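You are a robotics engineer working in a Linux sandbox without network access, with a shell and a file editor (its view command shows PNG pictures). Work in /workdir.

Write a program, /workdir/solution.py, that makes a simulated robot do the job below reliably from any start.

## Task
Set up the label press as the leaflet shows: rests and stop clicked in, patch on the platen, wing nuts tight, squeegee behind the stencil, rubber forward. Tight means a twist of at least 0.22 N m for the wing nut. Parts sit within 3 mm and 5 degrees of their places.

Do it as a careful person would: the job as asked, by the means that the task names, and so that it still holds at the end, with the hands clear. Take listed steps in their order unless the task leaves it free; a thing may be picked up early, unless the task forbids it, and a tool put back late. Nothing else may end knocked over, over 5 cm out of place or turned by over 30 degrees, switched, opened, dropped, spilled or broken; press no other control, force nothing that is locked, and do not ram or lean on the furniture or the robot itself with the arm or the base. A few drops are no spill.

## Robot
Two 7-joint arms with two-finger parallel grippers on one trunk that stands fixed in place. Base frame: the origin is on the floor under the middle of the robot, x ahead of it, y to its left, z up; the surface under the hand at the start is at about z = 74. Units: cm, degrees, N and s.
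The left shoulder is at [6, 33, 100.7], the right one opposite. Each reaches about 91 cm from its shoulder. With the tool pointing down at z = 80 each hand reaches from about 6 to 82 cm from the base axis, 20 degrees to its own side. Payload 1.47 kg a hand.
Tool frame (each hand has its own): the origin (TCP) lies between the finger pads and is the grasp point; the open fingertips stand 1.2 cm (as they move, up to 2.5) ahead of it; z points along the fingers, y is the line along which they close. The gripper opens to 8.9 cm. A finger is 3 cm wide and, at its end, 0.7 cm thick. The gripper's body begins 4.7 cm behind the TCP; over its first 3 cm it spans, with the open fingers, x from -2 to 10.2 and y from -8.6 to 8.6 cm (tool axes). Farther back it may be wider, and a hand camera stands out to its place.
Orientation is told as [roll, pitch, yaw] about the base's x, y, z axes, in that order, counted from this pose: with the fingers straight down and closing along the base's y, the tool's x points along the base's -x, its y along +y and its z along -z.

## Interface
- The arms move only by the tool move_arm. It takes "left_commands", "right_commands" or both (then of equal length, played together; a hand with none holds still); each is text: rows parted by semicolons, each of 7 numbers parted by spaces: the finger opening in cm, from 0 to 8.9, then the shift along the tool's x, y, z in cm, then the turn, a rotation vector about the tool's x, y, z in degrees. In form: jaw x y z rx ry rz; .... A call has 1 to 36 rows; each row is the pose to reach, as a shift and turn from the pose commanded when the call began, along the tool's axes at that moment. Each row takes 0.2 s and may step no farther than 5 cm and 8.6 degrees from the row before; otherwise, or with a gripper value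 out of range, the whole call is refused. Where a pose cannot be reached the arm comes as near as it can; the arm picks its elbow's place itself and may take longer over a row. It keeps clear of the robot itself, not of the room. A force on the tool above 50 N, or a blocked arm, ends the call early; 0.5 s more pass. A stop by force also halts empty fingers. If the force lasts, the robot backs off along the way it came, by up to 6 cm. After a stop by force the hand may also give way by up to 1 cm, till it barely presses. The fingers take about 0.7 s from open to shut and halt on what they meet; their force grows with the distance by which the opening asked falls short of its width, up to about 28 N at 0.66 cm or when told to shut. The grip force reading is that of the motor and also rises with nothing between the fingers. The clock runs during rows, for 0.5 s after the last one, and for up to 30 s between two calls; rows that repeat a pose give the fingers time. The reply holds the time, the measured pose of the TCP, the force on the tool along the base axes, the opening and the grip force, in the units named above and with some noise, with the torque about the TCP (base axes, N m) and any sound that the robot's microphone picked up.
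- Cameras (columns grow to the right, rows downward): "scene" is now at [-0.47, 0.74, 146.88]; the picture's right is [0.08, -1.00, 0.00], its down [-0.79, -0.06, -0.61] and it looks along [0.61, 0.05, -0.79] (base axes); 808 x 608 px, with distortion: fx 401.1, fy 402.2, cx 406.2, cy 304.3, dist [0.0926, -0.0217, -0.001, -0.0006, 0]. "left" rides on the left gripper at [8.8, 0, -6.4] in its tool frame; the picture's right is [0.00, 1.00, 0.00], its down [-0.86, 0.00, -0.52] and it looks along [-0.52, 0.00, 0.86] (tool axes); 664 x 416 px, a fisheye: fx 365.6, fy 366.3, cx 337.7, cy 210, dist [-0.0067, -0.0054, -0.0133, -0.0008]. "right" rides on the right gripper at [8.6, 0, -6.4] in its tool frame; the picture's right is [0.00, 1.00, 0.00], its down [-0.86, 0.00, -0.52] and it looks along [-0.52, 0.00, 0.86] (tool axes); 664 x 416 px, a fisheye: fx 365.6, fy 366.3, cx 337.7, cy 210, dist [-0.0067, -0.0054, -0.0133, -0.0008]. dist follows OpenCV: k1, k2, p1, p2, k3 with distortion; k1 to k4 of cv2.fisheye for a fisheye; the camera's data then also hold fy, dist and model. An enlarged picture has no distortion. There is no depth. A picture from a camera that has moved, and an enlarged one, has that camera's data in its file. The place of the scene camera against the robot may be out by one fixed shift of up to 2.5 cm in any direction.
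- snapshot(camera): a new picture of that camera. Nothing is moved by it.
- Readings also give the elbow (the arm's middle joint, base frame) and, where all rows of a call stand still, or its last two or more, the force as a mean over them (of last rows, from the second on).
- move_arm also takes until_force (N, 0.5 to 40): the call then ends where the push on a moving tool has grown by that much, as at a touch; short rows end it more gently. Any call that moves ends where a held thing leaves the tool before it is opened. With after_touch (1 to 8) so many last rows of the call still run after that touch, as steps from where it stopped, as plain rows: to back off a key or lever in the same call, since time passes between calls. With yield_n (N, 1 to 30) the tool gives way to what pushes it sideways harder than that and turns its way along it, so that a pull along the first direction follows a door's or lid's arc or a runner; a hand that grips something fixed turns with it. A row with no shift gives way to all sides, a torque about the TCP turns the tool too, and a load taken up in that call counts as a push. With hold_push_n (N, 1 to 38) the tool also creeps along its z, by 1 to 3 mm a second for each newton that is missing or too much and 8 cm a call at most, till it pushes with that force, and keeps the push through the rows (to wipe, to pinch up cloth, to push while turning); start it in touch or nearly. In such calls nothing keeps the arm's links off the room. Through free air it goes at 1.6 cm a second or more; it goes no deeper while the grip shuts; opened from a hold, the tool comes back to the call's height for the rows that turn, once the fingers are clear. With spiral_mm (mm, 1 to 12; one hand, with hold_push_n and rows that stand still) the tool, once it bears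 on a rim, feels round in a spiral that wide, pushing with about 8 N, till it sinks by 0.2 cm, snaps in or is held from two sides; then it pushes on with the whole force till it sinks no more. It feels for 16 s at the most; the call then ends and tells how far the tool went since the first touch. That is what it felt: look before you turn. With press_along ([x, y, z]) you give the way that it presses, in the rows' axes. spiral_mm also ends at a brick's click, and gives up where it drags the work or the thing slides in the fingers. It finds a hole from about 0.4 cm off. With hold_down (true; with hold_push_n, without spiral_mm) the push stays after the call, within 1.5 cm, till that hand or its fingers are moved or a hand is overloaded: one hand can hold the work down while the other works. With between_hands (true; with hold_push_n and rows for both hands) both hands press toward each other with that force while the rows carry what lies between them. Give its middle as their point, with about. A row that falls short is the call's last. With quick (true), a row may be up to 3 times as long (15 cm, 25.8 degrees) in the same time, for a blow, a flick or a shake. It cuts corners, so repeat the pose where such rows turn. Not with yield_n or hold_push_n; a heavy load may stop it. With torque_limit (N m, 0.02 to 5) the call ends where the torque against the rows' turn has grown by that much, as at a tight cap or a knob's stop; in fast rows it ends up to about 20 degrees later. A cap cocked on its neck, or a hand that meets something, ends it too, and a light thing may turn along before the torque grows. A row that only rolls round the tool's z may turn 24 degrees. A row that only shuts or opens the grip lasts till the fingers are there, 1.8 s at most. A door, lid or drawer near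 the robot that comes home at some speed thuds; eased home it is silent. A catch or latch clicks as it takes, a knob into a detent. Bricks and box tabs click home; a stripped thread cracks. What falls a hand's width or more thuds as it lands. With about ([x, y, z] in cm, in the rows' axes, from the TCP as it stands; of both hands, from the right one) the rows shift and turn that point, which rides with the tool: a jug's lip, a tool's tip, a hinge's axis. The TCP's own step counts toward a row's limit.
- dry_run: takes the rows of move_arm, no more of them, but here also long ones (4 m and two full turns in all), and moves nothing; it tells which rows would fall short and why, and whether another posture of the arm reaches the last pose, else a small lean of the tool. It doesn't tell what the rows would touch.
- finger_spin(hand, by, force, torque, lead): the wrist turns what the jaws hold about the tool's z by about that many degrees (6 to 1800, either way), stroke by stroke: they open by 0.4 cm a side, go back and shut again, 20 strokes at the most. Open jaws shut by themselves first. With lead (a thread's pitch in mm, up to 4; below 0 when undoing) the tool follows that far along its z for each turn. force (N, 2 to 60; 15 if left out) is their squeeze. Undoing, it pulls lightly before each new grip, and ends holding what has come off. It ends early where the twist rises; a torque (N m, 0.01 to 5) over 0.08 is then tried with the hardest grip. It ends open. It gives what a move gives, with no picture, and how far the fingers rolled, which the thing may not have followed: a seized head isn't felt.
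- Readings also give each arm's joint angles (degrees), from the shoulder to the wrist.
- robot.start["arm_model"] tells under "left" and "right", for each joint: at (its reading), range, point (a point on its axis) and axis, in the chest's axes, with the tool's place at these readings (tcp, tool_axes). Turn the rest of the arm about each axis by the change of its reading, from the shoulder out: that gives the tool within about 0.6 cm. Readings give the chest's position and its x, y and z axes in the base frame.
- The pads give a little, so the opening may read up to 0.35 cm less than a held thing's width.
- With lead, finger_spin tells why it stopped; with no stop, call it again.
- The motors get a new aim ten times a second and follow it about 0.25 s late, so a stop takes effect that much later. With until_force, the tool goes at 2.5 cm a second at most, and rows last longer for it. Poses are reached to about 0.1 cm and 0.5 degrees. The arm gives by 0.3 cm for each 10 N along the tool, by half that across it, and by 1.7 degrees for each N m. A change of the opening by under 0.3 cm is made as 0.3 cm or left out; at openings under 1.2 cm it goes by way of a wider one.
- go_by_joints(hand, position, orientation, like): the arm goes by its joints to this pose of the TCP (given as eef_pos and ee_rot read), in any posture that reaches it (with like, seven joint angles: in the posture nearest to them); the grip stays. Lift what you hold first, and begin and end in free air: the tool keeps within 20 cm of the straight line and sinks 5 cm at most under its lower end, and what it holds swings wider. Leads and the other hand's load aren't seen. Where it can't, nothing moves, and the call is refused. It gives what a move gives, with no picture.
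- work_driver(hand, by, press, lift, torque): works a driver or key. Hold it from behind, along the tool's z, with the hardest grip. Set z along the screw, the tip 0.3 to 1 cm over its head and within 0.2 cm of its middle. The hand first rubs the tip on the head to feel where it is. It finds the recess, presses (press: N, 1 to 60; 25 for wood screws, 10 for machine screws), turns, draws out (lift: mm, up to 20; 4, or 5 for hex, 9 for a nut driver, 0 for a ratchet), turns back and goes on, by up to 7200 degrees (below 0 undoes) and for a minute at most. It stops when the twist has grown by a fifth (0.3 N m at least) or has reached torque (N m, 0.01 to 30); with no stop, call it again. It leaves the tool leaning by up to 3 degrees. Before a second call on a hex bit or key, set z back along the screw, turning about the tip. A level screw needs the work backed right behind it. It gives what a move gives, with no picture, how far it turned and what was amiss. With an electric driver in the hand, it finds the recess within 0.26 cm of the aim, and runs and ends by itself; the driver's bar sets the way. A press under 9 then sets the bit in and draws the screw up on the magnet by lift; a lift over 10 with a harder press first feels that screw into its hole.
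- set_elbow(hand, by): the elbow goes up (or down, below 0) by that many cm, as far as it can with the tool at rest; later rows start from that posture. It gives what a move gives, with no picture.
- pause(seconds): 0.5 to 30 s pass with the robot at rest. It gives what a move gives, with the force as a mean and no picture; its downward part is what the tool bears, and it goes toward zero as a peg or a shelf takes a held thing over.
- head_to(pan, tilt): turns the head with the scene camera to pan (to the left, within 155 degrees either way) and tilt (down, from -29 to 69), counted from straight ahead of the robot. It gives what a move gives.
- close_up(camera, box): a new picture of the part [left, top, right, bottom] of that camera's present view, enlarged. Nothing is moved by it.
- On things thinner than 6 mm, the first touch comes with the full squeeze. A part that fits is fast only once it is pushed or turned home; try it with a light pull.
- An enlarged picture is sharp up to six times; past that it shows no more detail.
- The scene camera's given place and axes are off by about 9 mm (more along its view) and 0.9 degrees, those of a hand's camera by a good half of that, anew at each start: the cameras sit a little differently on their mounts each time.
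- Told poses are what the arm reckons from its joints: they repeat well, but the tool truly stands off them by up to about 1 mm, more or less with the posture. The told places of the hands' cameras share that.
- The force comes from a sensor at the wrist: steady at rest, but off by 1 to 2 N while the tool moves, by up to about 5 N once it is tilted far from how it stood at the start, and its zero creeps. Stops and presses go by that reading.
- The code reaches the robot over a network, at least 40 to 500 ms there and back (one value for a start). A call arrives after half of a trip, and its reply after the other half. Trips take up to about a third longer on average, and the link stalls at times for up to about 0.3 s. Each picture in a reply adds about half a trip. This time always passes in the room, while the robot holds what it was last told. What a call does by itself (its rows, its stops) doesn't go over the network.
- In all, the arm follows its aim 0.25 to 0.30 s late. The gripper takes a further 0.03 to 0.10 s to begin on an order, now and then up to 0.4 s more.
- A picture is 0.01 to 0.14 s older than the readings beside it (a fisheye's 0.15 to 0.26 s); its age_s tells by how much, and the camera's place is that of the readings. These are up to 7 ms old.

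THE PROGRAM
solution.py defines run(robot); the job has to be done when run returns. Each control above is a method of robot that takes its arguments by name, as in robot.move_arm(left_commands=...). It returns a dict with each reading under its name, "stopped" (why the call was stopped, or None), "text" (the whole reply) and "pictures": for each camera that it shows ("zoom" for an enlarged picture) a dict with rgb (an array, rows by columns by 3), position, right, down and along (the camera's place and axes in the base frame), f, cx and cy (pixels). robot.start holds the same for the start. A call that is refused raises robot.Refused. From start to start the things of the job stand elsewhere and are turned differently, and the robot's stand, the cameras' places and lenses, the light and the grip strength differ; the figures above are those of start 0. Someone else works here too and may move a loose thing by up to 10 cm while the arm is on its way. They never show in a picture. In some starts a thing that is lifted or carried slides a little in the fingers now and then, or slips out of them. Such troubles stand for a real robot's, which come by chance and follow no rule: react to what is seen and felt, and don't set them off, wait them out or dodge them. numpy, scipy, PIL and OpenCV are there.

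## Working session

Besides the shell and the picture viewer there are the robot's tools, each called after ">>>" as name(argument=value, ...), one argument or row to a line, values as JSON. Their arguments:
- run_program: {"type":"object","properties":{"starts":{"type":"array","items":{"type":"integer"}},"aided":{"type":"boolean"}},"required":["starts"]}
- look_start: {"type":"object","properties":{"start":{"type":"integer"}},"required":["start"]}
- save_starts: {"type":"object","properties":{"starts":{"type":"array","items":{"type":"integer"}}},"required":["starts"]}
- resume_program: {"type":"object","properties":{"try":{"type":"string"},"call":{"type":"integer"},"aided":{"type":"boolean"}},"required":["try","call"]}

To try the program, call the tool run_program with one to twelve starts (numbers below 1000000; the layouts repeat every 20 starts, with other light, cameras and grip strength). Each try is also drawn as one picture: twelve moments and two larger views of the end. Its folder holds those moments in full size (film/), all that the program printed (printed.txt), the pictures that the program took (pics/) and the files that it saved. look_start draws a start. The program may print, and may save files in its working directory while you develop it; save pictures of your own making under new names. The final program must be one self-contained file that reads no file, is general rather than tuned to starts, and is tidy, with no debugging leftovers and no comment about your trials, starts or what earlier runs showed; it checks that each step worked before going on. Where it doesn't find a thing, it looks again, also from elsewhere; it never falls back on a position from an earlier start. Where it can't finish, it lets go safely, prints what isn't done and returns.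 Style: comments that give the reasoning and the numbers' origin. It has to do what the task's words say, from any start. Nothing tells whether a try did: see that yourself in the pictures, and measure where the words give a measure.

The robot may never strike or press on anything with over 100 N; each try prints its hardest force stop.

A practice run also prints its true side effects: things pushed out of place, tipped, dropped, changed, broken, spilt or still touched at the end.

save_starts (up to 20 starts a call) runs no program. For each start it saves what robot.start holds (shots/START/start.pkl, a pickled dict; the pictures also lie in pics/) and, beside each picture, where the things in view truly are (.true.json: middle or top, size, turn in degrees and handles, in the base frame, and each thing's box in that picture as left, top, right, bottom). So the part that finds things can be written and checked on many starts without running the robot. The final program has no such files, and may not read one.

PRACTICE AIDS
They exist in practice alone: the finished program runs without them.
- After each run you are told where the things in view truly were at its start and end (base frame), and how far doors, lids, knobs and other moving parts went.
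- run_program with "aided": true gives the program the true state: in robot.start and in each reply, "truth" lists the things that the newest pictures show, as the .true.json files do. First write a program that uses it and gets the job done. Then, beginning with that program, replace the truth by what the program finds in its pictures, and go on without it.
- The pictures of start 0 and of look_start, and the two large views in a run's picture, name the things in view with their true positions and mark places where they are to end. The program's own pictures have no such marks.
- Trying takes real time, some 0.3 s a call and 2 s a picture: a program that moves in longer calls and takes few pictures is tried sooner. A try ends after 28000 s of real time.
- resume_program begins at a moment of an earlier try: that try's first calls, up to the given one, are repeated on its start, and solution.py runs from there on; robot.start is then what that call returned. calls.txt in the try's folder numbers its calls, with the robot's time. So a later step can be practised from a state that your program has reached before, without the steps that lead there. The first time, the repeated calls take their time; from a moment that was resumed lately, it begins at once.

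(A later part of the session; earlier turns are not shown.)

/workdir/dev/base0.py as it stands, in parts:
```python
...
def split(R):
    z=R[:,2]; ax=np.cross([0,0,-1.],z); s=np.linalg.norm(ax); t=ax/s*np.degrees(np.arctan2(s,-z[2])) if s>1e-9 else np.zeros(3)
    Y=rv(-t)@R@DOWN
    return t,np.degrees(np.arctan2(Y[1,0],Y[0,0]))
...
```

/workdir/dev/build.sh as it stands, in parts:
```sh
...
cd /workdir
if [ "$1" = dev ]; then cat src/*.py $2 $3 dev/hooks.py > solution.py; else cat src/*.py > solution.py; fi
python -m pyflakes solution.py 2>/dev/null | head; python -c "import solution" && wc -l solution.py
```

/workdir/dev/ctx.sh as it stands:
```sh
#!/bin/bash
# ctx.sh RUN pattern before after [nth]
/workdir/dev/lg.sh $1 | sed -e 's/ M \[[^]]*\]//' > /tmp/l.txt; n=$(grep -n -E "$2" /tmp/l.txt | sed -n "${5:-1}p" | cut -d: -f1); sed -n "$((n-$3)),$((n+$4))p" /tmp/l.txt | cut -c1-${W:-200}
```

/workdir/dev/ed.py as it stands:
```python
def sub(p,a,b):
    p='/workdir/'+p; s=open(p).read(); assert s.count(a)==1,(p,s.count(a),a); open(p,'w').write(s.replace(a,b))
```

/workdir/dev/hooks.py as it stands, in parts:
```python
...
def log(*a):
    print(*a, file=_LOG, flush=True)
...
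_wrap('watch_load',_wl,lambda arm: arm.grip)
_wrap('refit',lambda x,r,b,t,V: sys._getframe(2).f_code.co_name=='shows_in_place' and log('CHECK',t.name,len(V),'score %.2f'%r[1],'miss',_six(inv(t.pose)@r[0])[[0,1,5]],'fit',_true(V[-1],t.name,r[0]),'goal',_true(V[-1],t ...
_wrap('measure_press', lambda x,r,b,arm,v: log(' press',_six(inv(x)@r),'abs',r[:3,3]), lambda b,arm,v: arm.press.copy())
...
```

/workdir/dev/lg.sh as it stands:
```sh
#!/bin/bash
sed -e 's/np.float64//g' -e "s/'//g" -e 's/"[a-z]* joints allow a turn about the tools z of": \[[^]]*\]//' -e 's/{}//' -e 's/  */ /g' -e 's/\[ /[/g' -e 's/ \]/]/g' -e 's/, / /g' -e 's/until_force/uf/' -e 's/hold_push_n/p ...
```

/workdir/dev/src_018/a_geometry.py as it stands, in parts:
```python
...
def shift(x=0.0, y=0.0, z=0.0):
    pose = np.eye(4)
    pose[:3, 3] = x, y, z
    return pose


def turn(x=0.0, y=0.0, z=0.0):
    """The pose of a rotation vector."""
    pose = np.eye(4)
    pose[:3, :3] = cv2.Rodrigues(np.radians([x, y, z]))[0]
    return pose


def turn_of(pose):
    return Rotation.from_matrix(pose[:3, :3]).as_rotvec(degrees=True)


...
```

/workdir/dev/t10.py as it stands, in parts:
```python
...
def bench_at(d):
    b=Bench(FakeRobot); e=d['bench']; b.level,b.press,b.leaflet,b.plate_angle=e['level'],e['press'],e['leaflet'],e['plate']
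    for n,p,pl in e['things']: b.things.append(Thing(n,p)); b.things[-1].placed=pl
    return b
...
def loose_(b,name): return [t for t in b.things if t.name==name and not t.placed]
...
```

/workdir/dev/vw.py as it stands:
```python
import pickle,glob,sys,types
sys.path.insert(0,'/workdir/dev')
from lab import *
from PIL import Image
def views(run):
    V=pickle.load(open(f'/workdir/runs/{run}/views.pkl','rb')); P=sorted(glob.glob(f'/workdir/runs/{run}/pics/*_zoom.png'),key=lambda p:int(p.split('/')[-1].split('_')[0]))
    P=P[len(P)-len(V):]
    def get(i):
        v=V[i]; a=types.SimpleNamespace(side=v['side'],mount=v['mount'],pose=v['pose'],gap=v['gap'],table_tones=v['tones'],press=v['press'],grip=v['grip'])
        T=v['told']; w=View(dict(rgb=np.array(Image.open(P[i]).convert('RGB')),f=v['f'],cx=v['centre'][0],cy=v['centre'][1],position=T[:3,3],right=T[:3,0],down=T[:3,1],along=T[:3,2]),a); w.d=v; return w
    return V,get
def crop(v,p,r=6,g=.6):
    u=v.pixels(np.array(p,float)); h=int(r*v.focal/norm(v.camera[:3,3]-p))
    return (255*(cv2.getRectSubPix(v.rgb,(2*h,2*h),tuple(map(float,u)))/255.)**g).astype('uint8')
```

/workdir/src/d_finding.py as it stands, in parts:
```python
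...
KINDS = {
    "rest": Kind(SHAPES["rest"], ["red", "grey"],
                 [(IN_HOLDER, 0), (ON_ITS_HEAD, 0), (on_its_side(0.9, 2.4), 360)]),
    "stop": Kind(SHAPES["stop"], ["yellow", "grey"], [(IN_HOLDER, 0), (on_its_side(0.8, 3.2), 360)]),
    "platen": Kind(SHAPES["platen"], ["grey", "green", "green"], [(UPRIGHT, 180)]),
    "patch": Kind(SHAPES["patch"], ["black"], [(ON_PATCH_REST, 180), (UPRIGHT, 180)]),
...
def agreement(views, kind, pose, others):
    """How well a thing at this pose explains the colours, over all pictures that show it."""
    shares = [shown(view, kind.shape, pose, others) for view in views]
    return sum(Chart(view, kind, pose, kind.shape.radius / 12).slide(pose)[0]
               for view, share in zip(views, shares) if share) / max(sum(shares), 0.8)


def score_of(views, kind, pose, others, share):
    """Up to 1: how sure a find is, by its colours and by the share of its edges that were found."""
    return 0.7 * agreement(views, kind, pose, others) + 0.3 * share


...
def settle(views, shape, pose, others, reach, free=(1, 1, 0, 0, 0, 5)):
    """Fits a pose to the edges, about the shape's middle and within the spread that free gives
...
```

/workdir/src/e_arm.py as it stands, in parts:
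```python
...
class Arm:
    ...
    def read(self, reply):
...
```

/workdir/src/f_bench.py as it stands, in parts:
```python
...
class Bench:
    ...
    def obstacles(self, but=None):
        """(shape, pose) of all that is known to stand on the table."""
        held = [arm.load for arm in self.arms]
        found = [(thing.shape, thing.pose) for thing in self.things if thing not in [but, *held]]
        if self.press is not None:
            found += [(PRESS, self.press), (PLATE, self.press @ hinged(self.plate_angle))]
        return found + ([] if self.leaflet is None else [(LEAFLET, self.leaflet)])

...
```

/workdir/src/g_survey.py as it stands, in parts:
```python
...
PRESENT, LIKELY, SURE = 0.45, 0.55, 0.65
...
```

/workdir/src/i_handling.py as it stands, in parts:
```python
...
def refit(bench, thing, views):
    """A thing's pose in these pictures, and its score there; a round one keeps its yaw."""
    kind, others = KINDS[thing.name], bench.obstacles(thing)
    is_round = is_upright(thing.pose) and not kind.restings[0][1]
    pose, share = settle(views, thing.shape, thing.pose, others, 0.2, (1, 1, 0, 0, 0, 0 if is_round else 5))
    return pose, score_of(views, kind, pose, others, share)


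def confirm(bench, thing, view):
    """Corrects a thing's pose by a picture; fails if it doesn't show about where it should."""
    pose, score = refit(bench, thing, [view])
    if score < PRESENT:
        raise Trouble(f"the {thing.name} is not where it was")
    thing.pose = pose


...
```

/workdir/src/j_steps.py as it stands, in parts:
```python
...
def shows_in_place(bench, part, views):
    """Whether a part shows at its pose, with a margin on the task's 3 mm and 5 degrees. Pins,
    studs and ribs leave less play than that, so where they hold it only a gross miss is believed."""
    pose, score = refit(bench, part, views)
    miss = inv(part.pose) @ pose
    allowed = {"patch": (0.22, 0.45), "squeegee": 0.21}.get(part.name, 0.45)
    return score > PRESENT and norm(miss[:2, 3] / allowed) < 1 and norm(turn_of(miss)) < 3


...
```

```bash
cd /workdir; cat > dev/t11.py <<'EOF'
"""check_place against hypotheses lower than the truth"""
from t10 import *
import re,collections
from multiprocessing import Pool
def one(run):
    out=[]; V,get=views(run); L=open(f'/workdir/runs/{run}/log.txt').read().split('\n'); idx={v['n']:i for i,v in enumerate(V)}; last=None
    for l in L:
        m=re.match(r'\s*#(\d+) picture',l)
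        if m: last=int(m.group(1))
        m=re.match(r'CHECK (\w+) 1 share ([\d.]+)',l)
        if m:
            name=m.group(1); w=get(idx[last]); b=bench_at(w.d)
            t=min(loose_(b,name),key=lambda t:norm(t.middle-w.hand[:3,3]))
            H={'true':np.eye(4),'z.7':shift(z=-.7)}
            if t.shape.radius>4: H['tiltx']=shift(y=-6)@turn(x=-5)@shift(y=6)
            for k,h in H.items():
                T=t.pose@h; pose,share=settle([w],t.shape,T,b.obstacles(t),.2,(1,1,0,0,0,5*(t.shape.radius>4))); a=agreement([w],KINDS[name],pose,b.obstacles(t))
                miss=inv(T)@pose; ok=norm(miss[:2,3]/{"patch": (0.22, 0.45), "squeegee": 0.21}.get(name, 0.45))<1 and norm(turn_of(miss))<3
                out.append((name,k,round(a,2),round(share,2),ok))
    return out
if __name__=='__main__':
    runs=[r.split('/')[-1] for r in sorted(glob.glob('/workdir/runs/017*'))]
    D=collections.defaultdict(list)
    for o in Pool(2).map(one,runs):
        for n,k,a,s,ok in o: D[n,k].append((float(a),float(s),ok))
    for k in sorted(D): x=np.array(D[k]); print(k,len(x),'agree',np.percentile(x[:,0],[0,50,100]),'share',np.percentile(x[:,1],[0,50,100]),'near',x[:,2].sum(),'pass',(x[:,2]*(x[:,1]>.6)).sum())
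EOF
cd dev; time python t11.py
```

```text
('bar', 'tiltx') 8 agree [0.   0.4  0.82] share [0.67 0.75 0.8 ] near 8.0 pass 8.0
('bar', 'true') 8 agree [0.73 0.79 0.8 ] share [0.85 0.88 0.9 ] near 8.0 pass 8.0
('bar', 'z.7') 8 agree [0. 0. 0.] share [0.42 0.51 0.65] near 8.0 pass 1.0
('patch', 'tiltx') 11 agree [0. 0. 0.] share [0.52 0.61 0.89] near 5.0 pass 3.0
('patch', 'true') 11 agree [0.88 0.9  0.93] share [0.73 0.82 0.87] near 10.0 pass 10.0
('patch', 'z.7') 11 agree [0. 0. 0.] share [0. 0. 0.] near 11.0 pass 0.0
('platen', 'tiltx') 10 agree [0.6  0.61 0.78] share [0.47 0.51 0.56] near 10.0 pass 0.0
('platen', 'true') 10 agree [0.75 0.78 0.81] share [0.73 0.79 0.84] near 10.0 pass 10.0
('platen', 'z.7') 10 agree [0.73 0.78 0.8 ] share [0.3  0.38 0.42] near 10.0 pass 0.0
('rest', 'true') 20 agree [0.71 0.8  0.86] share [0.64 0.74 0.81] near 20.0 pass 20.0
('rest', 'z.7') 20 agree [0. 0. 0.] share [0.41 0.84 0.87] near 17.0 pass 17.0
('screen', 'tiltx') 9 agree [0.63 0.65 0.7 ] share [0.4  0.46 0.5 ] near 9.0 pass 0.0
('screen', 'true') 9 agree [0.65 0.67 0.72] share [0.69 0.78 0.82] near 9.0 pass 9.0
('screen', 'z.7') 9 agree [0.64 0.67 0.73] share [0.28 0.32 0.38] near 9.0 pass 0.0
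('spacer', 'true') 19 agree [0.51 0.55 0.61] share [0.76 0.81 0.86] near 19.0 pass 19.0
('spacer', 'z.7') 19 agree [0. 0. 0.] share [0.49 0.55 0.6 ] near 19.0 pass 0.0
('squeegee', 'tiltx') 7 agree [0.83 0.86 0.9 ] share [0.63 0.69 0.75] near 4.0 pass 4.0
('squeegee', 'true') 7 agree [0.81 0.83 0.84] share [0.76 0.77 0.78] near 6.0 pass 6.0
('squeegee', 'z.7') 7 agree [0.86 0.89 0.9 ] share [0.64 0.71 0.73] near 0.0 pass 0.0
('stop', 'true') 10 agree [0.75 0.76 0.86] share [0.7  0.77 0.79] near 10.0 pass 10.0
('stop', 'z.7') 10 agree [0.67 0.69 0.79] share [0.71 0.75 0.78] near 4.0 pass 4.0
real	0m11.677s
user	0m18.806s
sys	0m0.347s
```

```bash
cd /workdir; cat > /tmp/p3.py <<'EOF'
import sys; sys.path.insert(0,'/workdir/dev')
from ed import sub
sub('src/i_handling.py','''    """A thing's pose in these pictures, and its score there; a round one keeps its yaw."""''',
'''    """A thing's pose in these pictures, its score there, and the share of its edges found. A round
    one keeps its yaw."""''')
sub('src/i_handling.py','return pose, score_of(views, kind, pose, others, share)','return pose, score_of(views, kind, pose, others, share), share')
sub('src/i_handling.py','pose, score = refit(bench, thing, [view])','pose, score, _ = refit(bench, thing, [view])')
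sub('src/j_steps.py','''    studs and ribs leave less play than that, so where they hold it only a gross miss is believed."""
    pose, score = refit(bench, part, views)''','''    studs and ribs leave less play than that, so where they hold it only a gross miss is believed.
    Two thirds or more of its edges fit where it is seated, about half where it rides on a pin."""
    pose, score, share = refit(bench, part, views)''')
sub('src/j_steps.py','''    return score > PRESENT and norm(miss[:2, 3] / allowed) < 1 and norm(turn_of(miss)) < 3''',
'''    return (score > PRESENT and share > 0.57
            and norm(miss[:2, 3] / allowed) < 1 and norm(turn_of(miss)) < 3)''')
sub('dev/hooks.py',"'score %.2f'%r[1],'miss'","'score %.2f share %.2f'%r[1:],'miss'")
EOF
python /tmp/p3.py; dev/build.sh dev; cd dev; timeout 500 python t7.py 0 5
```

```text
1972 solution.py
009_start17 [64.52 -0.07 74.  ] 71.2 [ 3.17  6.03  8.49 23.43] missing [] bad []
010_start100 [69.67 10.02 74.05] 70.7 [ 2.82  5.05  6.43 22.06] missing [] bad []
010_start101 [64.59 14.9  74.03] 70.6 [ 3.85  6.01  7.47 23.05] missing [] bad []
010_start102 [54.55  9.95 74.06] 70.9 [ 2.56  4.7   6.1  19.51] missing [] bad []
010_start103 [59.6   5.02 74.07] 70.7 [ 3.25  5.68  7.42 23.59] missing [] bad []
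MB 962
```

>>> run_program(
  starts=[402,404,406,408,409,411,415,416,418,419],
  aided=true,
)

```text
start 402: the program ran to its end; ended at 1423 s after 748 calls; force stops 0; side effects: none; picture: runs/020_start402/film.png
truly, at the start (base frame, cm): white platen middle [32.8, 36.1, 75.1], turned -97.0 degrees; black patch middle [47.2, -31.2, 75.8], turned -69.0 degrees; orange spacer middle [25.3, 20.9, 74.4], turned -82.0 degrees; orange spacer middle [28.6, -22.2, 74.4], turned 22.0 degrees; violet label screen middle [49.9, 42.0, 74.9], turned 177.0 degrees; clamp bar middle [23.7, 46.4, 74.5], turned -92.0 degrees; label squeegee middle [33.2, -11.3, 74.8], turned -81.0 degrees; red screen rest middle [60.2, -9.8, 76.6], turned -97.0 degrees; red screen rest middle [59.6, -14.8, 76.6], turned -97.0 degrees; yellow side stop middle [59.0, -19.8, 77.4], turned -97.0 degrees; wing nut middle [45.3, -7.3, 75.1], turned -90.0 degrees; wing nut middle [51.0, -10.3, 74.9], turned -49.0 degrees; blue hinge plate middle [54.1, 10.0, 79.3], turned to 70.0 degrees (shut 0.0, open 70.0); patch rest middle [47.2, -31.2, 74.8], turned -69.0 degrees; press leaflet middle [76.3, 16.7, 87.3], turned -87.0 degrees; stop holder middle [59.6, -14.8, 75.0], turned -97.0 degrees
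truly, at the end (base frame, cm): white platen middle [39.5, 10.0, 76.9], turned 90.0 degrees; black patch middle [39.5, 10.0, 77.8], turned 90.0 degrees; orange spacer middle [50.6, 4.6, 77.9], turned -53.0 degrees; orange spacer middle [50.7, 15.5, 77.9], turned 55.0 degrees; violet label screen middle [42.7, 10.1, 79.2], turned -90.0 degrees; clamp bar middle [50.6, 10.0, 80.6], turned -90.0 degrees; label squeegee middle [33.2, -11.3, 74.8], turned -81.0 degrees; red screen rest middle [33.8, 17.0, 76.4], turned -90.0 degrees; red screen rest middle [33.8, 3.0, 76.4], turned -64.0 degrees; yellow side stop middle [45.0, -1.0, 77.2], turned -85.0 degrees; wing nut middle [50.6, 4.5, 82.2], turned 78.0 degrees; wing nut middle [42.9, -15.7, 75.1], turned 77.0 degrees; patch rest middle [47.2, -31.2, 74.8], turned -69.0 degrees
truly, parts that move: blue hinge plate turns from 0 (shut) to 70 (open) degrees: 70 at the start, -0 to 70 on the way, -0 at the end
put the clamp bar on the studs: the bar did not come up
tighten a wing nut on the left stud: the left hand did not get to [51. 16. 88.]: stopped in row 5 (left hand): the held thing left the tool; the commanded pose is now the measured one
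tighten a wing nut on the left stud: no grasp brings the nut to its place
tighten a wing nut on the left stud: no grasp brings the nut to its place
tighten a wing nut on the left stud: no grasp brings the nut to its place
tighten a wing nut on the left stud: no grasp brings the nut to its place
Not done: tighten a wing nut on the left stud; lay the squeegee behind the stencil; take the hands clear

start 404: the program ran to its end; ended at 1341 s after 725 calls; force stops 0; side effects: none; picture: runs/020_start404/film.png
truly, at the start (base frame, cm): white platen middle [42.0, 34.6, 75.1], turned -89.0 degrees; black patch middle [42.4, -37.8, 75.8], turned -71.0 degrees; orange spacer middle [30.6, -9.3, 74.4], turned 124.0 degrees; violet label screen middle [57.0, 38.8, 74.9], turned 94.0 degrees; clamp bar middle [31.7, 22.0, 74.5], turned 66.0 degrees; label squeegee middle [39.6, -21.6, 74.8], turned 98.0 degrees; red screen rest middle [55.2, -27.2, 76.6], turned -91.0 degrees; red screen rest middle [55.1, -32.2, 76.6], turned -91.0 degrees; yellow side stop middle [55.0, -37.2, 77.4], turned -91.0 degrees; wing nut middle [58.5, -20.1, 75.1], turned -67.0 degrees; wing nut middle [49.6, -31.0, 75.1], turned -92.0 degrees; blue hinge plate middle [59.1, 0.0, 79.3], turned to 70.0 degrees (shut 0.0, open 70.0); stop holder middle [55.1, -32.2, 75.0], turned -91.0 degrees; patch rest middle [42.4, -37.8, 74.8], turned -71.0 degrees; press leaflet middle [80.4, -7.9, 87.3], turned -80.0 degrees
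truly, at the end (base frame, cm): white platen middle [44.5, 0.1, 76.9], turned 90.0 degrees; black patch middle [44.5, 0.0, 77.8], turned 90.0 degrees; orange spacer middle [55.6, 5.4, 77.9], turned 125.0 degrees; violet label screen middle [47.7, 0.0, 79.2], turned -90.0 degrees; clamp bar middle [55.7, 0.0, 80.6], turned -90.0 degrees; label squeegee middle [50.4, 0.0, 79.3], turned 89.0 degrees; red screen rest middle [38.8, 7.0, 76.4], turned -43.0 degrees; red screen rest middle [38.8, -7.0, 76.4], turned -57.0 degrees; yellow side stop middle [50.0, -11.0, 77.2], turned -48.0 degrees; wing nut middle [55.6, -5.5, 82.2], turned 59.0 degrees; wing nut middle [55.6, 5.5, 82.2], turned 75.0 degrees; patch rest middle [42.4, -37.8, 74.8], turned -71.0 degrees; stop holder middle [55.1, -32.3, 75.0], turned -91.0 degrees
truly, parts that move: blue hinge plate turns from 0 (shut) to 70 (open) degrees: 70 at the start, -0 to 70 on the way, -0 at the end
lay the squeegee behind the stencil: the fingers shut to 3.45 cm where the squeegee was
The press is set up.

start 406: the program ran to its end; ended at 1367 s after 708 calls; force stops 0; side effects: none; picture: runs/020_start406/film.png
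truly, at the start (base frame, cm): white platen middle [42.6, 31.3, 75.1], turned -58.0 degrees; black patch middle [53.0, -35.7, 75.8], turned -95.0 degrees; orange spacer middle [31.0, -3.2, 74.4], turned 116.0 degrees; orange spacer middle [31.1, 4.0, 74.4], turned -39.0 degrees; violet label screen middle [65.8, 37.4, 74.9], turned -49.0 degrees; clamp bar middle [30.0, 16.4, 74.5], turned 77.0 degrees; label squeegee middle [36.6, -27.8, 74.8], turned 75.0 degrees; red screen rest middle [59.0, -13.9, 76.6], turned -86.0 degrees; red screen rest middle [59.3, -18.9, 76.6], turned -86.0 degrees; yellow side stop middle [59.7, -23.9, 77.4], turned -86.0 degrees; wing nut middle [50.2, -17.0, 75.1], turned -96.0 degrees; wing nut middle [51.4, -25.6, 74.9], turned -150.0 degrees; blue hinge plate middle [59.1, 5.0, 79.3], turned to 70.0 degrees (shut 0.0, open 70.0); press leaflet middle [73.6, -0.5, 87.3], turned -91.0 degrees; stop holder middle [59.3, -18.9, 75.0], turned -86.0 degrees; patch rest middle [53.0, -35.7, 74.8], turned -95.0 degrees
truly, at the end (base frame, cm): white platen middle [44.5, 5.1, 76.9], turned -90.0 degrees; black patch middle [44.5, 5.0, 77.8], turned -90.0 degrees; orange spacer middle [55.6, -0.5, 77.9], turned 91.0 degrees; orange spacer middle [55.6, 10.4, 77.9], turned -7.0 degrees; violet label screen middle [47.7, 5.0, 79.2], turned -90.0 degrees; clamp bar middle [55.7, 5.0, 80.6], turned 90.0 degrees; label squeegee middle [50.5, 5.2, 79.3], turned 90.0 degrees; red screen rest middle [38.8, 12.0, 76.4], turned -54.0 degrees; red screen rest middle [38.8, -2.0, 76.4], turned -58.0 degrees; yellow side stop middle [50.0, -6.0, 77.2], turned -54.0 degrees; wing nut middle [55.6, -0.5, 82.2], turned 70.0 degrees; wing nut middle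 [55.6, 10.5, 82.2], turned -100.0 degrees; patch rest middle [53.0, -35.7, 74.8], turned -95.0 degrees
truly, parts that move: blue hinge plate turns from 0 (shut) to 70 (open) degrees: 70 at the start, -0 to 70 on the way, -0 at the end
The press is set up.

start 408: the program ran to its end; ended at 1371 s after 721 calls; force stops 0; side effects: none; picture: runs/020_start408/film.png
truly, at the start (base frame, cm): white platen middle [40.2, 29.3, 75.1], turned -89.0 degrees; black patch middle [43.4, -41.2, 75.8], turned -66.0 degrees; orange spacer middle [58.6, -36.1, 74.4], turned -5.0 degrees; orange spacer middle [66.7, -13.6, 74.4], turned -45.0 degrees; violet label screen middle [55.2, 26.6, 74.9], turned -178.0 degrees; clamp bar middle [33.7, 26.8, 74.5], turned -90.0 degrees; label squeegee middle [41.7, -26.6, 74.8], turned 55.0 degrees; red screen rest middle [54.7, -18.8, 76.6], turned -55.0 degrees; red screen rest middle [57.5, -22.9, 76.6], turned -55.0 degrees; yellow side stop middle [60.4, -27.0, 77.4], turned -55.0 degrees; wing nut middle [46.5, -16.8, 75.1], turned -90.0 degrees; wing nut middle [48.8, -26.1, 75.1], turned -90.0 degrees; stop holder middle [57.5, -22.9, 75.0], turned -55.0 degrees; patch rest middle [43.4, -41.2, 74.8], turned -66.0 degrees; blue hinge plate middle [59.1, 0.0, 79.3], turned to 70.0 degrees (shut 0.0, open 70.0)
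truly, at the end (base frame, cm): white platen middle [44.5, 0.0, 76.9], turned -90.0 degrees; black patch middle [44.5, 0.0, 77.8], turned 90.0 degrees; orange spacer middle [55.6, 5.6, 77.9], turned 10.0 degrees; orange spacer middle [55.6, -5.4, 77.9], turned -16.0 degrees; violet label screen middle [47.7, -0.1, 79.2], turned -90.0 degrees; clamp bar middle [55.7, 0.0, 80.6], turned -90.0 degrees; label squeegee middle [50.4, 0.0, 79.3], turned 90.0 degrees; red screen rest middle [38.8, 7.0, 76.4], turned -21.0 degrees; red screen rest middle [38.8, -7.0, 76.4], turned -51.0 degrees; yellow side stop middle [50.0, -11.0, 77.2], turned -44.0 degrees; wing nut middle [55.6, -5.5, 82.2], turned 55.0 degrees; wing nut middle [55.6, 5.5, 82.2], turned 67.0 degrees; patch rest middle [43.4, -41.2, 74.8], turned -66.0 degrees; stop holder middle [57.5, -22.9, 75.0], turned -55.0 degrees
truly, parts that move: blue hinge plate turns from 0 (shut) to 70 (open) degrees: 70 at the start, -0 to 70 on the way, -0 at the end
put a spacer on the right stud: the fingers shut to 1.56 cm where the spacer was
The press is set up.

start 409: the program ran to its end; ended at 1344 s after 750 calls; force stops 0; side effects: none; picture: runs/020_start409/film.png
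truly, at the start (base frame, cm): white platen middle [38.9, 30.2, 75.1], turned -91.0 degrees; black patch middle [42.2, -28.1, 75.8], turned -90.0 degrees; orange spacer middle [74.6, -22.0, 74.4], turned 90.0 degrees; orange spacer middle [43.9, -42.5, 74.4], turned 74.0 degrees; violet label screen middle [57.2, 34.1, 74.9], turned 101.0 degrees; clamp bar middle [31.1, 32.1, 74.5], turned -90.0 degrees; label squeegee middle [36.2, -16.4, 74.8], turned 108.0 degrees; red screen rest middle [67.4, -8.2, 76.6], turned -124.0 degrees; red screen rest middle [64.6, -12.3, 76.6], turned -124.0 degrees; yellow side stop middle [61.8, -16.5, 77.4], turned -124.0 degrees; wing nut middle [53.5, -17.0, 74.9], turned -135.0 degrees; wing nut middle [53.4, -26.5, 75.1], turned -63.0 degrees; patch rest middle [42.2, -28.1, 74.8], turned -90.0 degrees; blue hinge plate middle [59.1, 5.0, 79.3], turned to 70.0 degrees (shut 0.0, open 70.0); stop holder middle [64.6, -12.3, 75.0], turned -124.0 degrees; press leaflet middle [82.5, 13.1, 87.3], turned -88.0 degrees
truly, at the end (base frame, cm): white platen middle [44.6, 5.0, 76.9], turned -90.0 degrees; black patch middle [44.5, 4.9, 77.8], turned -90.0 degrees; orange spacer middle [55.7, -0.5, 77.9], turned 119.0 degrees; orange spacer middle [55.6, 10.5, 77.9], turned 102.0 degrees; violet label screen middle [47.7, 5.0, 79.2], turned -90.0 degrees; clamp bar middle [55.6, 4.9, 80.6], turned -90.0 degrees; label squeegee middle [50.5, 5.1, 79.3], turned 90.0 degrees; red screen rest middle [38.8, 12.0, 76.4], turned -80.0 degrees; red screen rest middle [38.8, -2.0, 76.4], turned -102.0 degrees; yellow side stop middle [50.0, -6.0, 77.2], turned -104.0 degrees; wing nut middle [55.6, 10.5, 82.2], turned 49.0 degrees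; wing nut middle [55.6, -0.5, 82.2], turned 69.0 degrees; patch rest middle [42.2, -28.1, 74.8], turned -90.0 degrees
truly, parts that move: blue hinge plate turns from 0 (shut) to 70 (open) degrees: 70 at the start, -0 to 70 on the way, -0 at the end
put a spacer on the left stud: the fingers shut to 1.59 cm where the spacer was
The press is set up.

start 411: the program ran to its end; ended at 1413 s after 740 calls; force stops 0; side effects: none; picture: runs/020_start411/film.png
truly, at the start (base frame, cm): white platen middle [40.6, 26.8, 75.1], turned 98.0 degrees; black patch middle [36.8, -39.2, 75.8], turned -115.0 degrees; orange spacer middle [66.7, -19.0, 74.4], turned -156.0 degrees; orange spacer middle [65.7, -12.7, 74.4], turned 88.0 degrees; violet label screen middle [56.5, 32.6, 74.9], turned -88.0 degrees; clamp bar middle [31.9, 25.1, 74.5], turned -88.0 degrees; label squeegee middle [38.7, -25.7, 74.8], turned 105.0 degrees; red screen rest middle [58.7, -20.4, 76.6], turned -89.0 degrees; red screen rest middle [58.7, -25.4, 76.6], turned -89.0 degrees; yellow side stop middle [58.8, -30.4, 77.4], turned -89.0 degrees; wing nut middle [53.6, -23.8, 75.1], turned -76.0 degrees; wing nut middle [47.4, -22.8, 74.9], turned 76.0 degrees; patch rest middle [36.8, -39.2, 74.8], turned -115.0 degrees; stop holder middle [58.7, -25.4, 75.0], turned -89.0 degrees; blue hinge plate middle [59.1, 0.0, 79.3], turned to 70.0 degrees (shut 0.0, open 70.0)
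truly, at the end (base frame, cm): white platen middle [44.5, 0.0, 76.9], turned 90.0 degrees; black patch middle [44.5, 0.0, 77.8], turned -90.0 degrees; orange spacer middle [55.7, -5.6, 77.9], turned 145.0 degrees; violet label screen middle [47.7, 0.0, 79.2], turned -90.0 degrees; clamp bar middle [55.7, 0.0, 80.6], turned -90.0 degrees; label squeegee middle [50.5, 0.0, 79.3], turned 90.0 degrees; red screen rest middle [38.8, 7.0, 76.4], turned -44.0 degrees; red screen rest middle [38.8, -7.0, 76.4], turned -67.0 degrees; yellow side stop middle [50.0, -11.0, 77.2], turned -59.0 degrees; wing nut middle [55.6, -5.5, 82.2], turned 65.0 degrees; wing nut middle [55.6, 5.5, 82.2], turned -173.0 degrees; patch rest middle [36.8, -39.3, 74.8], turned -115.0 degrees; stop holder middle [58.7, -25.4, 75.0], turned -89.0 degrees
truly, parts that move: blue hinge plate turns from 0 (shut) to 70 (open) degrees: 70 at the start, -0 to 70 on the way, -0 at the end
put the screen on the studs: the screen is not where it was
The press is set up.

start 415: the program ran to its end; ended at 1206 s after 698 calls; force stops 0; side effects: none; picture: runs/020_start415/film.png
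truly, at the start (base frame, cm): white platen middle [41.4, 36.3, 75.1], turned -106.0 degrees; black patch middle [35.4, -33.4, 75.8], turned -110.0 degrees; orange spacer middle [67.2, -26.8, 74.4], turned -108.0 degrees; orange spacer middle [26.4, -4.6, 74.4], turned -45.0 degrees; violet label screen middle [60.0, 41.3, 74.9], turned -178.0 degrees; clamp bar middle [24.6, 13.0, 74.5], turned -98.0 degrees; label squeegee middle [28.4, -19.1, 74.8], turned 74.0 degrees; red screen rest middle [53.8, -14.1, 76.6], turned -89.0 degrees; red screen rest middle [53.9, -19.1, 76.6], turned -89.0 degrees; yellow side stop middle [54.0, -24.1, 77.4], turned -89.0 degrees; wing nut middle [37.7, -16.6, 75.1], turned -64.0 degrees; wing nut middle [46.3, -24.5, 75.1], turned -105.0 degrees; blue hinge plate middle [54.1, 5.0, 79.3], turned to 70.0 degrees (shut 0.0, open 70.0); patch rest middle [35.4, -33.4, 74.8], turned -110.0 degrees; stop holder middle [53.9, -19.1, 75.0], turned -89.0 degrees; press leaflet middle [72.9, 1.3, 87.3], turned -82.0 degrees
truly, at the end (base frame, cm): white platen middle [39.5, 5.0, 76.9], turned 90.0 degrees; black patch middle [39.4, 5.0, 77.8], turned -90.0 degrees; orange spacer middle [50.6, 10.4, 77.9], turned -81.0 degrees; orange spacer middle [50.6, -0.5, 77.9], turned -76.0 degrees; violet label screen middle [42.7, 5.0, 79.2], turned -90.0 degrees; clamp bar middle [50.7, 5.0, 80.6], turned -90.0 degrees; label squeegee middle [45.4, 5.1, 79.3], turned 90.0 degrees; red screen rest middle [33.8, 12.0, 76.4], turned -58.0 degrees; red screen rest middle [33.8, -2.0, 76.4], turned -31.0 degrees; yellow side stop middle [45.0, -6.0, 77.2], turned -66.0 degrees; wing nut middle [50.6, -0.5, 82.2], turned 64.0 degrees; wing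 nut middle [50.6, 10.5, 82.2], turned 72.0 degrees; patch rest middle [35.4, -33.4, 74.8], turned -110.0 degrees; stop holder middle [53.9, -19.1, 75.0], turned -89.0 degrees
truly, parts that move: blue hinge plate turns from 0 (shut) to 70 (open) degrees: 70 at the start, -0 to 70 on the way, -0 at the end
The press is set up.

start 416: the program ran to its end; ended at 1411 s after 808 calls; force stops 0; side effects: none; picture: runs/020_start416/film.png
truly, at the start (base frame, cm): white platen middle [35.4, 37.9, 75.1], turned -93.0 degrees; black patch middle [44.1, -29.7, 75.8], turned -116.0 degrees; orange spacer middle [30.1, -29.9, 74.4], turned -174.0 degrees; orange spacer middle [66.3, -16.6, 74.4], turned -94.0 degrees; violet label screen middle [57.3, 50.0, 74.9], turned -16.0 degrees; clamp bar middle [37.0, 26.7, 74.5], turned -6.0 degrees; label squeegee middle [31.1, -9.0, 74.8], turned 85.0 degrees; red screen rest middle [56.7, -10.1, 76.6], turned -89.0 degrees; red screen rest middle [56.8, -15.1, 76.6], turned -89.0 degrees; yellow side stop middle [57.0, -20.1, 77.4], turned -89.0 degrees; wing nut middle [45.0, -10.1, 75.1], turned -66.0 degrees; wing nut middle [47.7, -18.6, 74.9], turned -160.0 degrees; blue hinge plate middle [59.1, 10.0, 79.3], turned to 70.0 degrees (shut 0.0, open 70.0); patch rest middle [44.1, -29.7, 74.8], turned -116.0 degrees; stop holder middle [56.8, -15.1, 75.0], turned -89.0 degrees
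truly, at the end (base frame, cm): white platen middle [44.5, 10.0, 76.9], turned 90.0 degrees; black patch middle [44.3, 9.9, 77.8], turned -89.0 degrees; orange spacer middle [55.6, 15.5, 77.9], turned -141.0 degrees; orange spacer middle [55.6, 4.5, 77.9], turned -153.0 degrees; violet label screen middle [47.6, 10.0, 79.2], turned -90.0 degrees; clamp bar middle [55.7, 9.9, 80.6], turned -90.0 degrees; label squeegee middle [50.2, 10.0, 79.3], turned 90.0 degrees; red screen rest middle [38.8, 17.0, 76.4], turned -88.0 degrees; red screen rest middle [38.8, 3.0, 76.4], turned -55.0 degrees; yellow side stop middle [50.0, -1.0, 77.2], turned -70.0 degrees; wing nut middle [55.6, 4.5, 82.2], turned 73.0 degrees; wing nut middle [55.6, 15.5, 82.2], turned -32.0 degrees; patch rest middle [44.1, -29.7, 74.8], turned -116.0 degrees
truly, parts that move: blue hinge plate turns from 0 (shut) to 70 (open) degrees: 70 at the start, -0 to 70 on the way, -0 at the end
tighten a wing nut on the left stud: the nut's twist came to only 0.04 N m
The press is set up.

start 418: the program ran to its end; ended at 1520 s after 820 calls; force stops 0; side effects: none; picture: runs/020_start418/film.png
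truly, at the start (base frame, cm): white platen middle [33.1, 35.7, 75.1], turned -100.0 degrees; black patch middle [45.1, -35.3, 75.8], turned -71.0 degrees; orange spacer middle [62.4, -15.0, 74.4], turned 163.0 degrees; orange spacer middle [65.9, -32.5, 74.4], turned 121.0 degrees; violet label screen middle [53.6, 39.6, 74.9], turned 117.0 degrees; clamp bar middle [26.5, 15.8, 74.5], turned 74.0 degrees; label squeegee middle [33.1, -28.2, 74.8], turned 149.0 degrees; red screen rest middle [51.6, -14.5, 76.6], turned -71.0 degrees; red screen rest middle [53.2, -19.3, 76.6], turned -71.0 degrees; yellow side stop middle [54.8, -24.0, 77.4], turned -71.0 degrees; wing nut middle [38.9, -16.3, 75.1], turned -108.0 degrees; wing nut middle [46.0, -26.0, 75.1], turned -103.0 degrees; blue hinge plate middle [54.1, 5.0, 79.3], turned to 70.0 degrees (shut 0.0, open 70.0); patch rest middle [45.1, -35.3, 74.8], turned -71.0 degrees; stop holder middle [53.2, -19.3, 75.0], turned -71.0 degrees
truly, at the end (base frame, cm): white platen middle [39.5, 5.0, 76.9], turned 90.0 degrees; black patch middle [39.6, 4.9, 77.8], turned 90.0 degrees; orange spacer middle [50.6, -0.5, 77.9], turned 162.0 degrees; orange spacer middle [50.6, 10.5, 77.9], turned 153.0 degrees; violet label screen middle [42.7, 5.0, 79.2], turned -90.0 degrees; clamp bar middle [50.6, 4.9, 80.6], turned 91.0 degrees; label squeegee middle [46.9, -11.5, 75.5], turned -158.0 degrees; red screen rest middle [33.8, 12.0, 76.4], turned -21.0 degrees; red screen rest middle [33.8, -2.0, 76.4], turned -39.0 degrees; yellow side stop middle [45.0, -6.0, 77.2], turned -62.0 degrees; wing nut middle [50.6, -0.5, 82.2], turned 63.0 degrees; wing nut middle [50.6, 10.5, 82.2], turned 81.0 degrees; patch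 rest middle [45.1, -35.3, 74.8], turned -71.0 degrees; stop holder middle [53.2, -19.4, 75.0], turned -71.0 degrees
truly, parts that move: blue hinge plate turns from 0 (shut) to 70 (open) degrees: 70 at the start, 0 to 70 on the way, -0 at the end
tighten a wing nut on the right stud: the nut's twist came to only 0.04 N m
lay the squeegee behind the stencil: the right hand did not get to [45.  5. 86.]: stopped in row 9 (right hand): the held thing left the tool; the commanded pose is now the measured one
lay the squeegee behind the stencil: the right hand did not get to [45.  5. 86.]: stopped in row 8 (right hand): the held thing left the tool; the commanded pose is now the measured one
lay the squeegee behind the stencil: no grasp brings the squeegee to its place
lay the squeegee behind the stencil: no grasp brings the squeegee to its place
lay the squeegee behind the stencil: no grasp brings the squeegee to its place
Not done: lay the squeegee behind the stencil; take the hands clear

start 419: the program ran to its end; ended at 1467 s after 737 calls; force stops 0; side effects: none; picture: runs/020_start419/film.png
truly, at the start (base frame, cm): white platen middle [34.3, 31.8, 75.1], turned -87.0 degrees; black patch middle [34.7, -39.1, 75.8], turned -95.0 degrees; orange spacer middle [24.5, -20.6, 74.4], turned 103.0 degrees; orange spacer middle [53.8, -38.3, 74.4], turned 160.0 degrees; violet label screen middle [50.1, 38.0, 74.9], turned -176.0 degrees; clamp bar middle [26.1, 11.5, 74.5], turned -103.0 degrees; label squeegee middle [33.2, -24.3, 74.8], turned 113.0 degrees; red screen rest middle [53.7, -22.6, 76.6], turned -110.0 degrees; red screen rest middle [52.1, -27.3, 76.6], turned -110.0 degrees; yellow side stop middle [50.4, -32.0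, 77.4], turned -110.0 degrees; wing nut middle [39.8, -21.5, 75.1], turned -91.0 degrees; wing nut middle [44.0, -26.7, 75.1], turned -109.0 degrees; blue hinge plate middle [54.1, 0.0, 79.3], turned to 70.0 degrees (shut 0.0, open 70.0); patch rest middle [34.7, -39.1, 74.8], turned -95.0 degrees; press leaflet middle [71.3, -10.0, 87.3], turned -92.0 degrees; stop holder middle [52.1, -27.3, 75.0], turned -110.0 degrees
truly, at the end (base frame, cm): white platen middle [39.6, 0.0, 76.9], turned -90.0 degrees; black patch middle [39.7, 0.1, 77.8], turned 90.0 degrees; orange spacer middle [50.7, -5.5, 77.9], turned 145.0 degrees; orange spacer middle [50.7, 5.5, 77.9], turned -173.0 degrees; violet label screen middle [42.7, 0.0, 79.2], turned -90.0 degrees; clamp bar middle [50.7, 0.0, 80.6], turned -90.0 degrees; label squeegee middle [45.3, -0.1, 79.3], turned 90.0 degrees; red screen rest middle [33.8, 7.0, 76.4], turned -48.0 degrees; red screen rest middle [33.8, -7.0, 76.4], turned -90.0 degrees; yellow side stop middle [45.0, -11.0, 77.2], turned -95.0 degrees; wing nut middle [50.6, -5.5, 82.2], turned 59.0 degrees; wing nut middle [50.6, 5.5, 82.2], turned 67.0 degrees; patch rest middle [34.7, -39.1, 74.8], turned -96.0 degrees; stop holder middle [52.1, -27.3, 75.0], turned -110.0 degrees
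truly, parts that move: blue hinge plate turns from 0 (shut) to 70 (open) degrees: 70 at the start, -0 to 70 on the way, -0 at the end
lay the squeegee behind the stencil: the squeegee doesn't sit in the fingers as it should
The press is set up.
```

```bash
cd /workdir; W=210 dev/ctx.sh 020_start402 'held thing left' 22 32 1 | grep -v 'go_b' | sed -e 's/F \[[^]]*\]//' 
```

```text
CHECK screen 1 score 0.70 share 0.73 miss [-0.02 0.05 -0.07] fit vs truth [-0.01 0.1 0.01] tilt 0 goal vs truth [0.01 0.06 0.01] tilt 0
 #439 748s l 20 jaw [8.900] [-17.54 27.57 21.19] [3.7 -2.2 151.3]  gap 8.84
 #440 751s l 14 jaw [8.900] [-33.02 32.86 19.59] [-0.1 7.8 62.7]  gap 8.84
 #442 754s l 1 jaw [8.900] [-32.76 33.05 19.68] [-0.3 8.1 62.6]  gap 8.84
 #444 picture l
 #445 759s l 15 jaw [8.900] [-27.61 34.7 19.75] [0.1 8.2 152.6]  gap 8.84
 #447 761s l 1 jaw [8.900] [-27.7 34.67 19.66] [0.1 8.2 152.5]  gap 8.84
 #449 picture l
 finds bar [(0.81 -31.0 36.4 0.5 up) (0.81 -31.0 36.4 0.5 up)] vs truth [-0.06 0.04 0.04] tilt 0
PICK bar left cost 0 width 2.4 [-30.96 36.43 0.46]
 #450 768s l 20 jaw [8.900] [-31.03 36.33 8.56] [0.2 0.1 -92.0]  gap 8.84
 #452 770s l 1 jaw [8.900] [-30.95 36.44 8.57] [0.2 0.1 -92.0]  gap 8.84
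 #454 picture l
 confirm bar [-0.06 0.02 0. 0. 0. -0.05] vs truth [-0.12 0.06 0.04] tilt 0 score 0.86
 #455 773s l 2 jaw [3.800] [-30.95 36.44 8.56] [0.2 0.1 -92.0]  gap 3.77
 #456 774s l 4 jaw [3.800] [-30.96 36.45 5.57] [0.1 0 -92.0]  gap 3.77
 #457 777s l 10 jaw [3.800] {uf: 4} [-31.01 36.46 2.55] [0.1 0 -92.0]  gap 3.77
 #458 779s l 2 jaw [1.600] [-31. 36.46 2.56] [0.1 0.1 -92.0]  gap 2.39
 #460 picture l
 #461 782s l 6 jaw [1.600] [-30.98 36.45 4.04] [0.1 0.1 -92.0]  gap 1.35 STOP row 6 the held thing left the tool; the commanded pose is now the measured one
TROUBLE the bar did not come up [(0.8 0.07 -0.03 0.01)]
 #462 784s l 2 jaw [1.950] [-30.98 36.45 4.04] [0.1 0.1 -92.0]  gap 1.95
 #463 786s l 6 jaw [1.950] [-31.01 36.41 10.05] [0.2 0.1 -92.0]  gap 1.95
 #464 787s l 2 jaw [8.900] [-30.98 36.44 10.06] [0.1 0.1 -92.0]  gap 8.89
 #465 792s l 20 jaw [8.900] [-31.62 34.88 15.61] [4.4 0.6 146.2]  gap 8.89
 #466 795s l 13 jaw [8.900] [-32.77 33.04 19.73] [-0.2 8.2 62.2]  gap 8.89
 #468 798s l 1 jaw [8.900] [-32.76 33.06 19.69] [-0.2 8.2 62.2]  gap 8.89
 #470 picture l
 #471 803s l 15 jaw [8.900] [-27.56 34.65 19.63] [0.3 7.9 152.4]  gap 8.89
 #473 805s l 1 jaw [8.900] [-27.49 34.66 19.7] [0.2 7.9 152.8]  gap 8.89
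 #475 picture l
 #476 810s l 15 jaw [8.900] [-29.14 39.82 19.71] [0 8.2 -117.3]  gap 8.89
 #478 812s l 1 jaw [8.900] [-29.25 39.86 19.7] [0 8.2 -117.5]  gap 8.89
 #480 picture l
 finds bar [(0.83 -31.0 36.4 0.5 up) (0.83 -31.0 36.4 0.5 up) (0.79 -31.0 36.4 0.5 up) (0.79 -31.0 36.4 0.5 up)] vs truth [-0.06 -0.02 0.06] tilt 0
PICK bar left cost 0 width 2.4 [-30.96 36.37 0.48]
 #481 824s l 20 jaw [8.900] [-30.27 37.26 10.7] [-1.7 -0.7 120.9]  gap 8.89
 #482 825s l 5 jaw [8.900] [-30.96 36.35 8.55] [-0.3 -0.2 89.0]  gap 8.89
 #484 828s l 1 jaw [8.900] [-31.01 36.37 8.58] [-0.1 0.1 89.0]  gap 8.89
 #486 picture l
 confirm bar [-0. -0.05 0. -0. -0. -0.04] vs truth [-0.07 -0.07 0.06] tilt 0 score 0.88
 #487 831s l 2 jaw [3.800] [-31.04 36.4 8.53] [-0.2 0 89.0]  gap 3.8
 #488 832s l 4 jaw [3.800] [-30.97 36.32 5.59] [-0.1 0 89.0]  gap 3.8
 #489 835s l 10 jaw [3.800] {uf: 4} [-31.03 36.3 2.58] [-0.1 0 89.0]  gap 3.8
 #490 837s l 2 jaw [1.600] [-31.02 36.3 2.59] [-0.2 -0.1 89.0]  gap 2.39
 #492 picture l
 #493 840s l 6 jaw [1.600] [-30.97 36.28 4.11] [-0.2 -0.1 89.0]  gap 2.39
 #494 842s l 5 jaw [1.600] [-31.03 36.3 8.58] [-0.1 0 88.9]  gap 2.39
```

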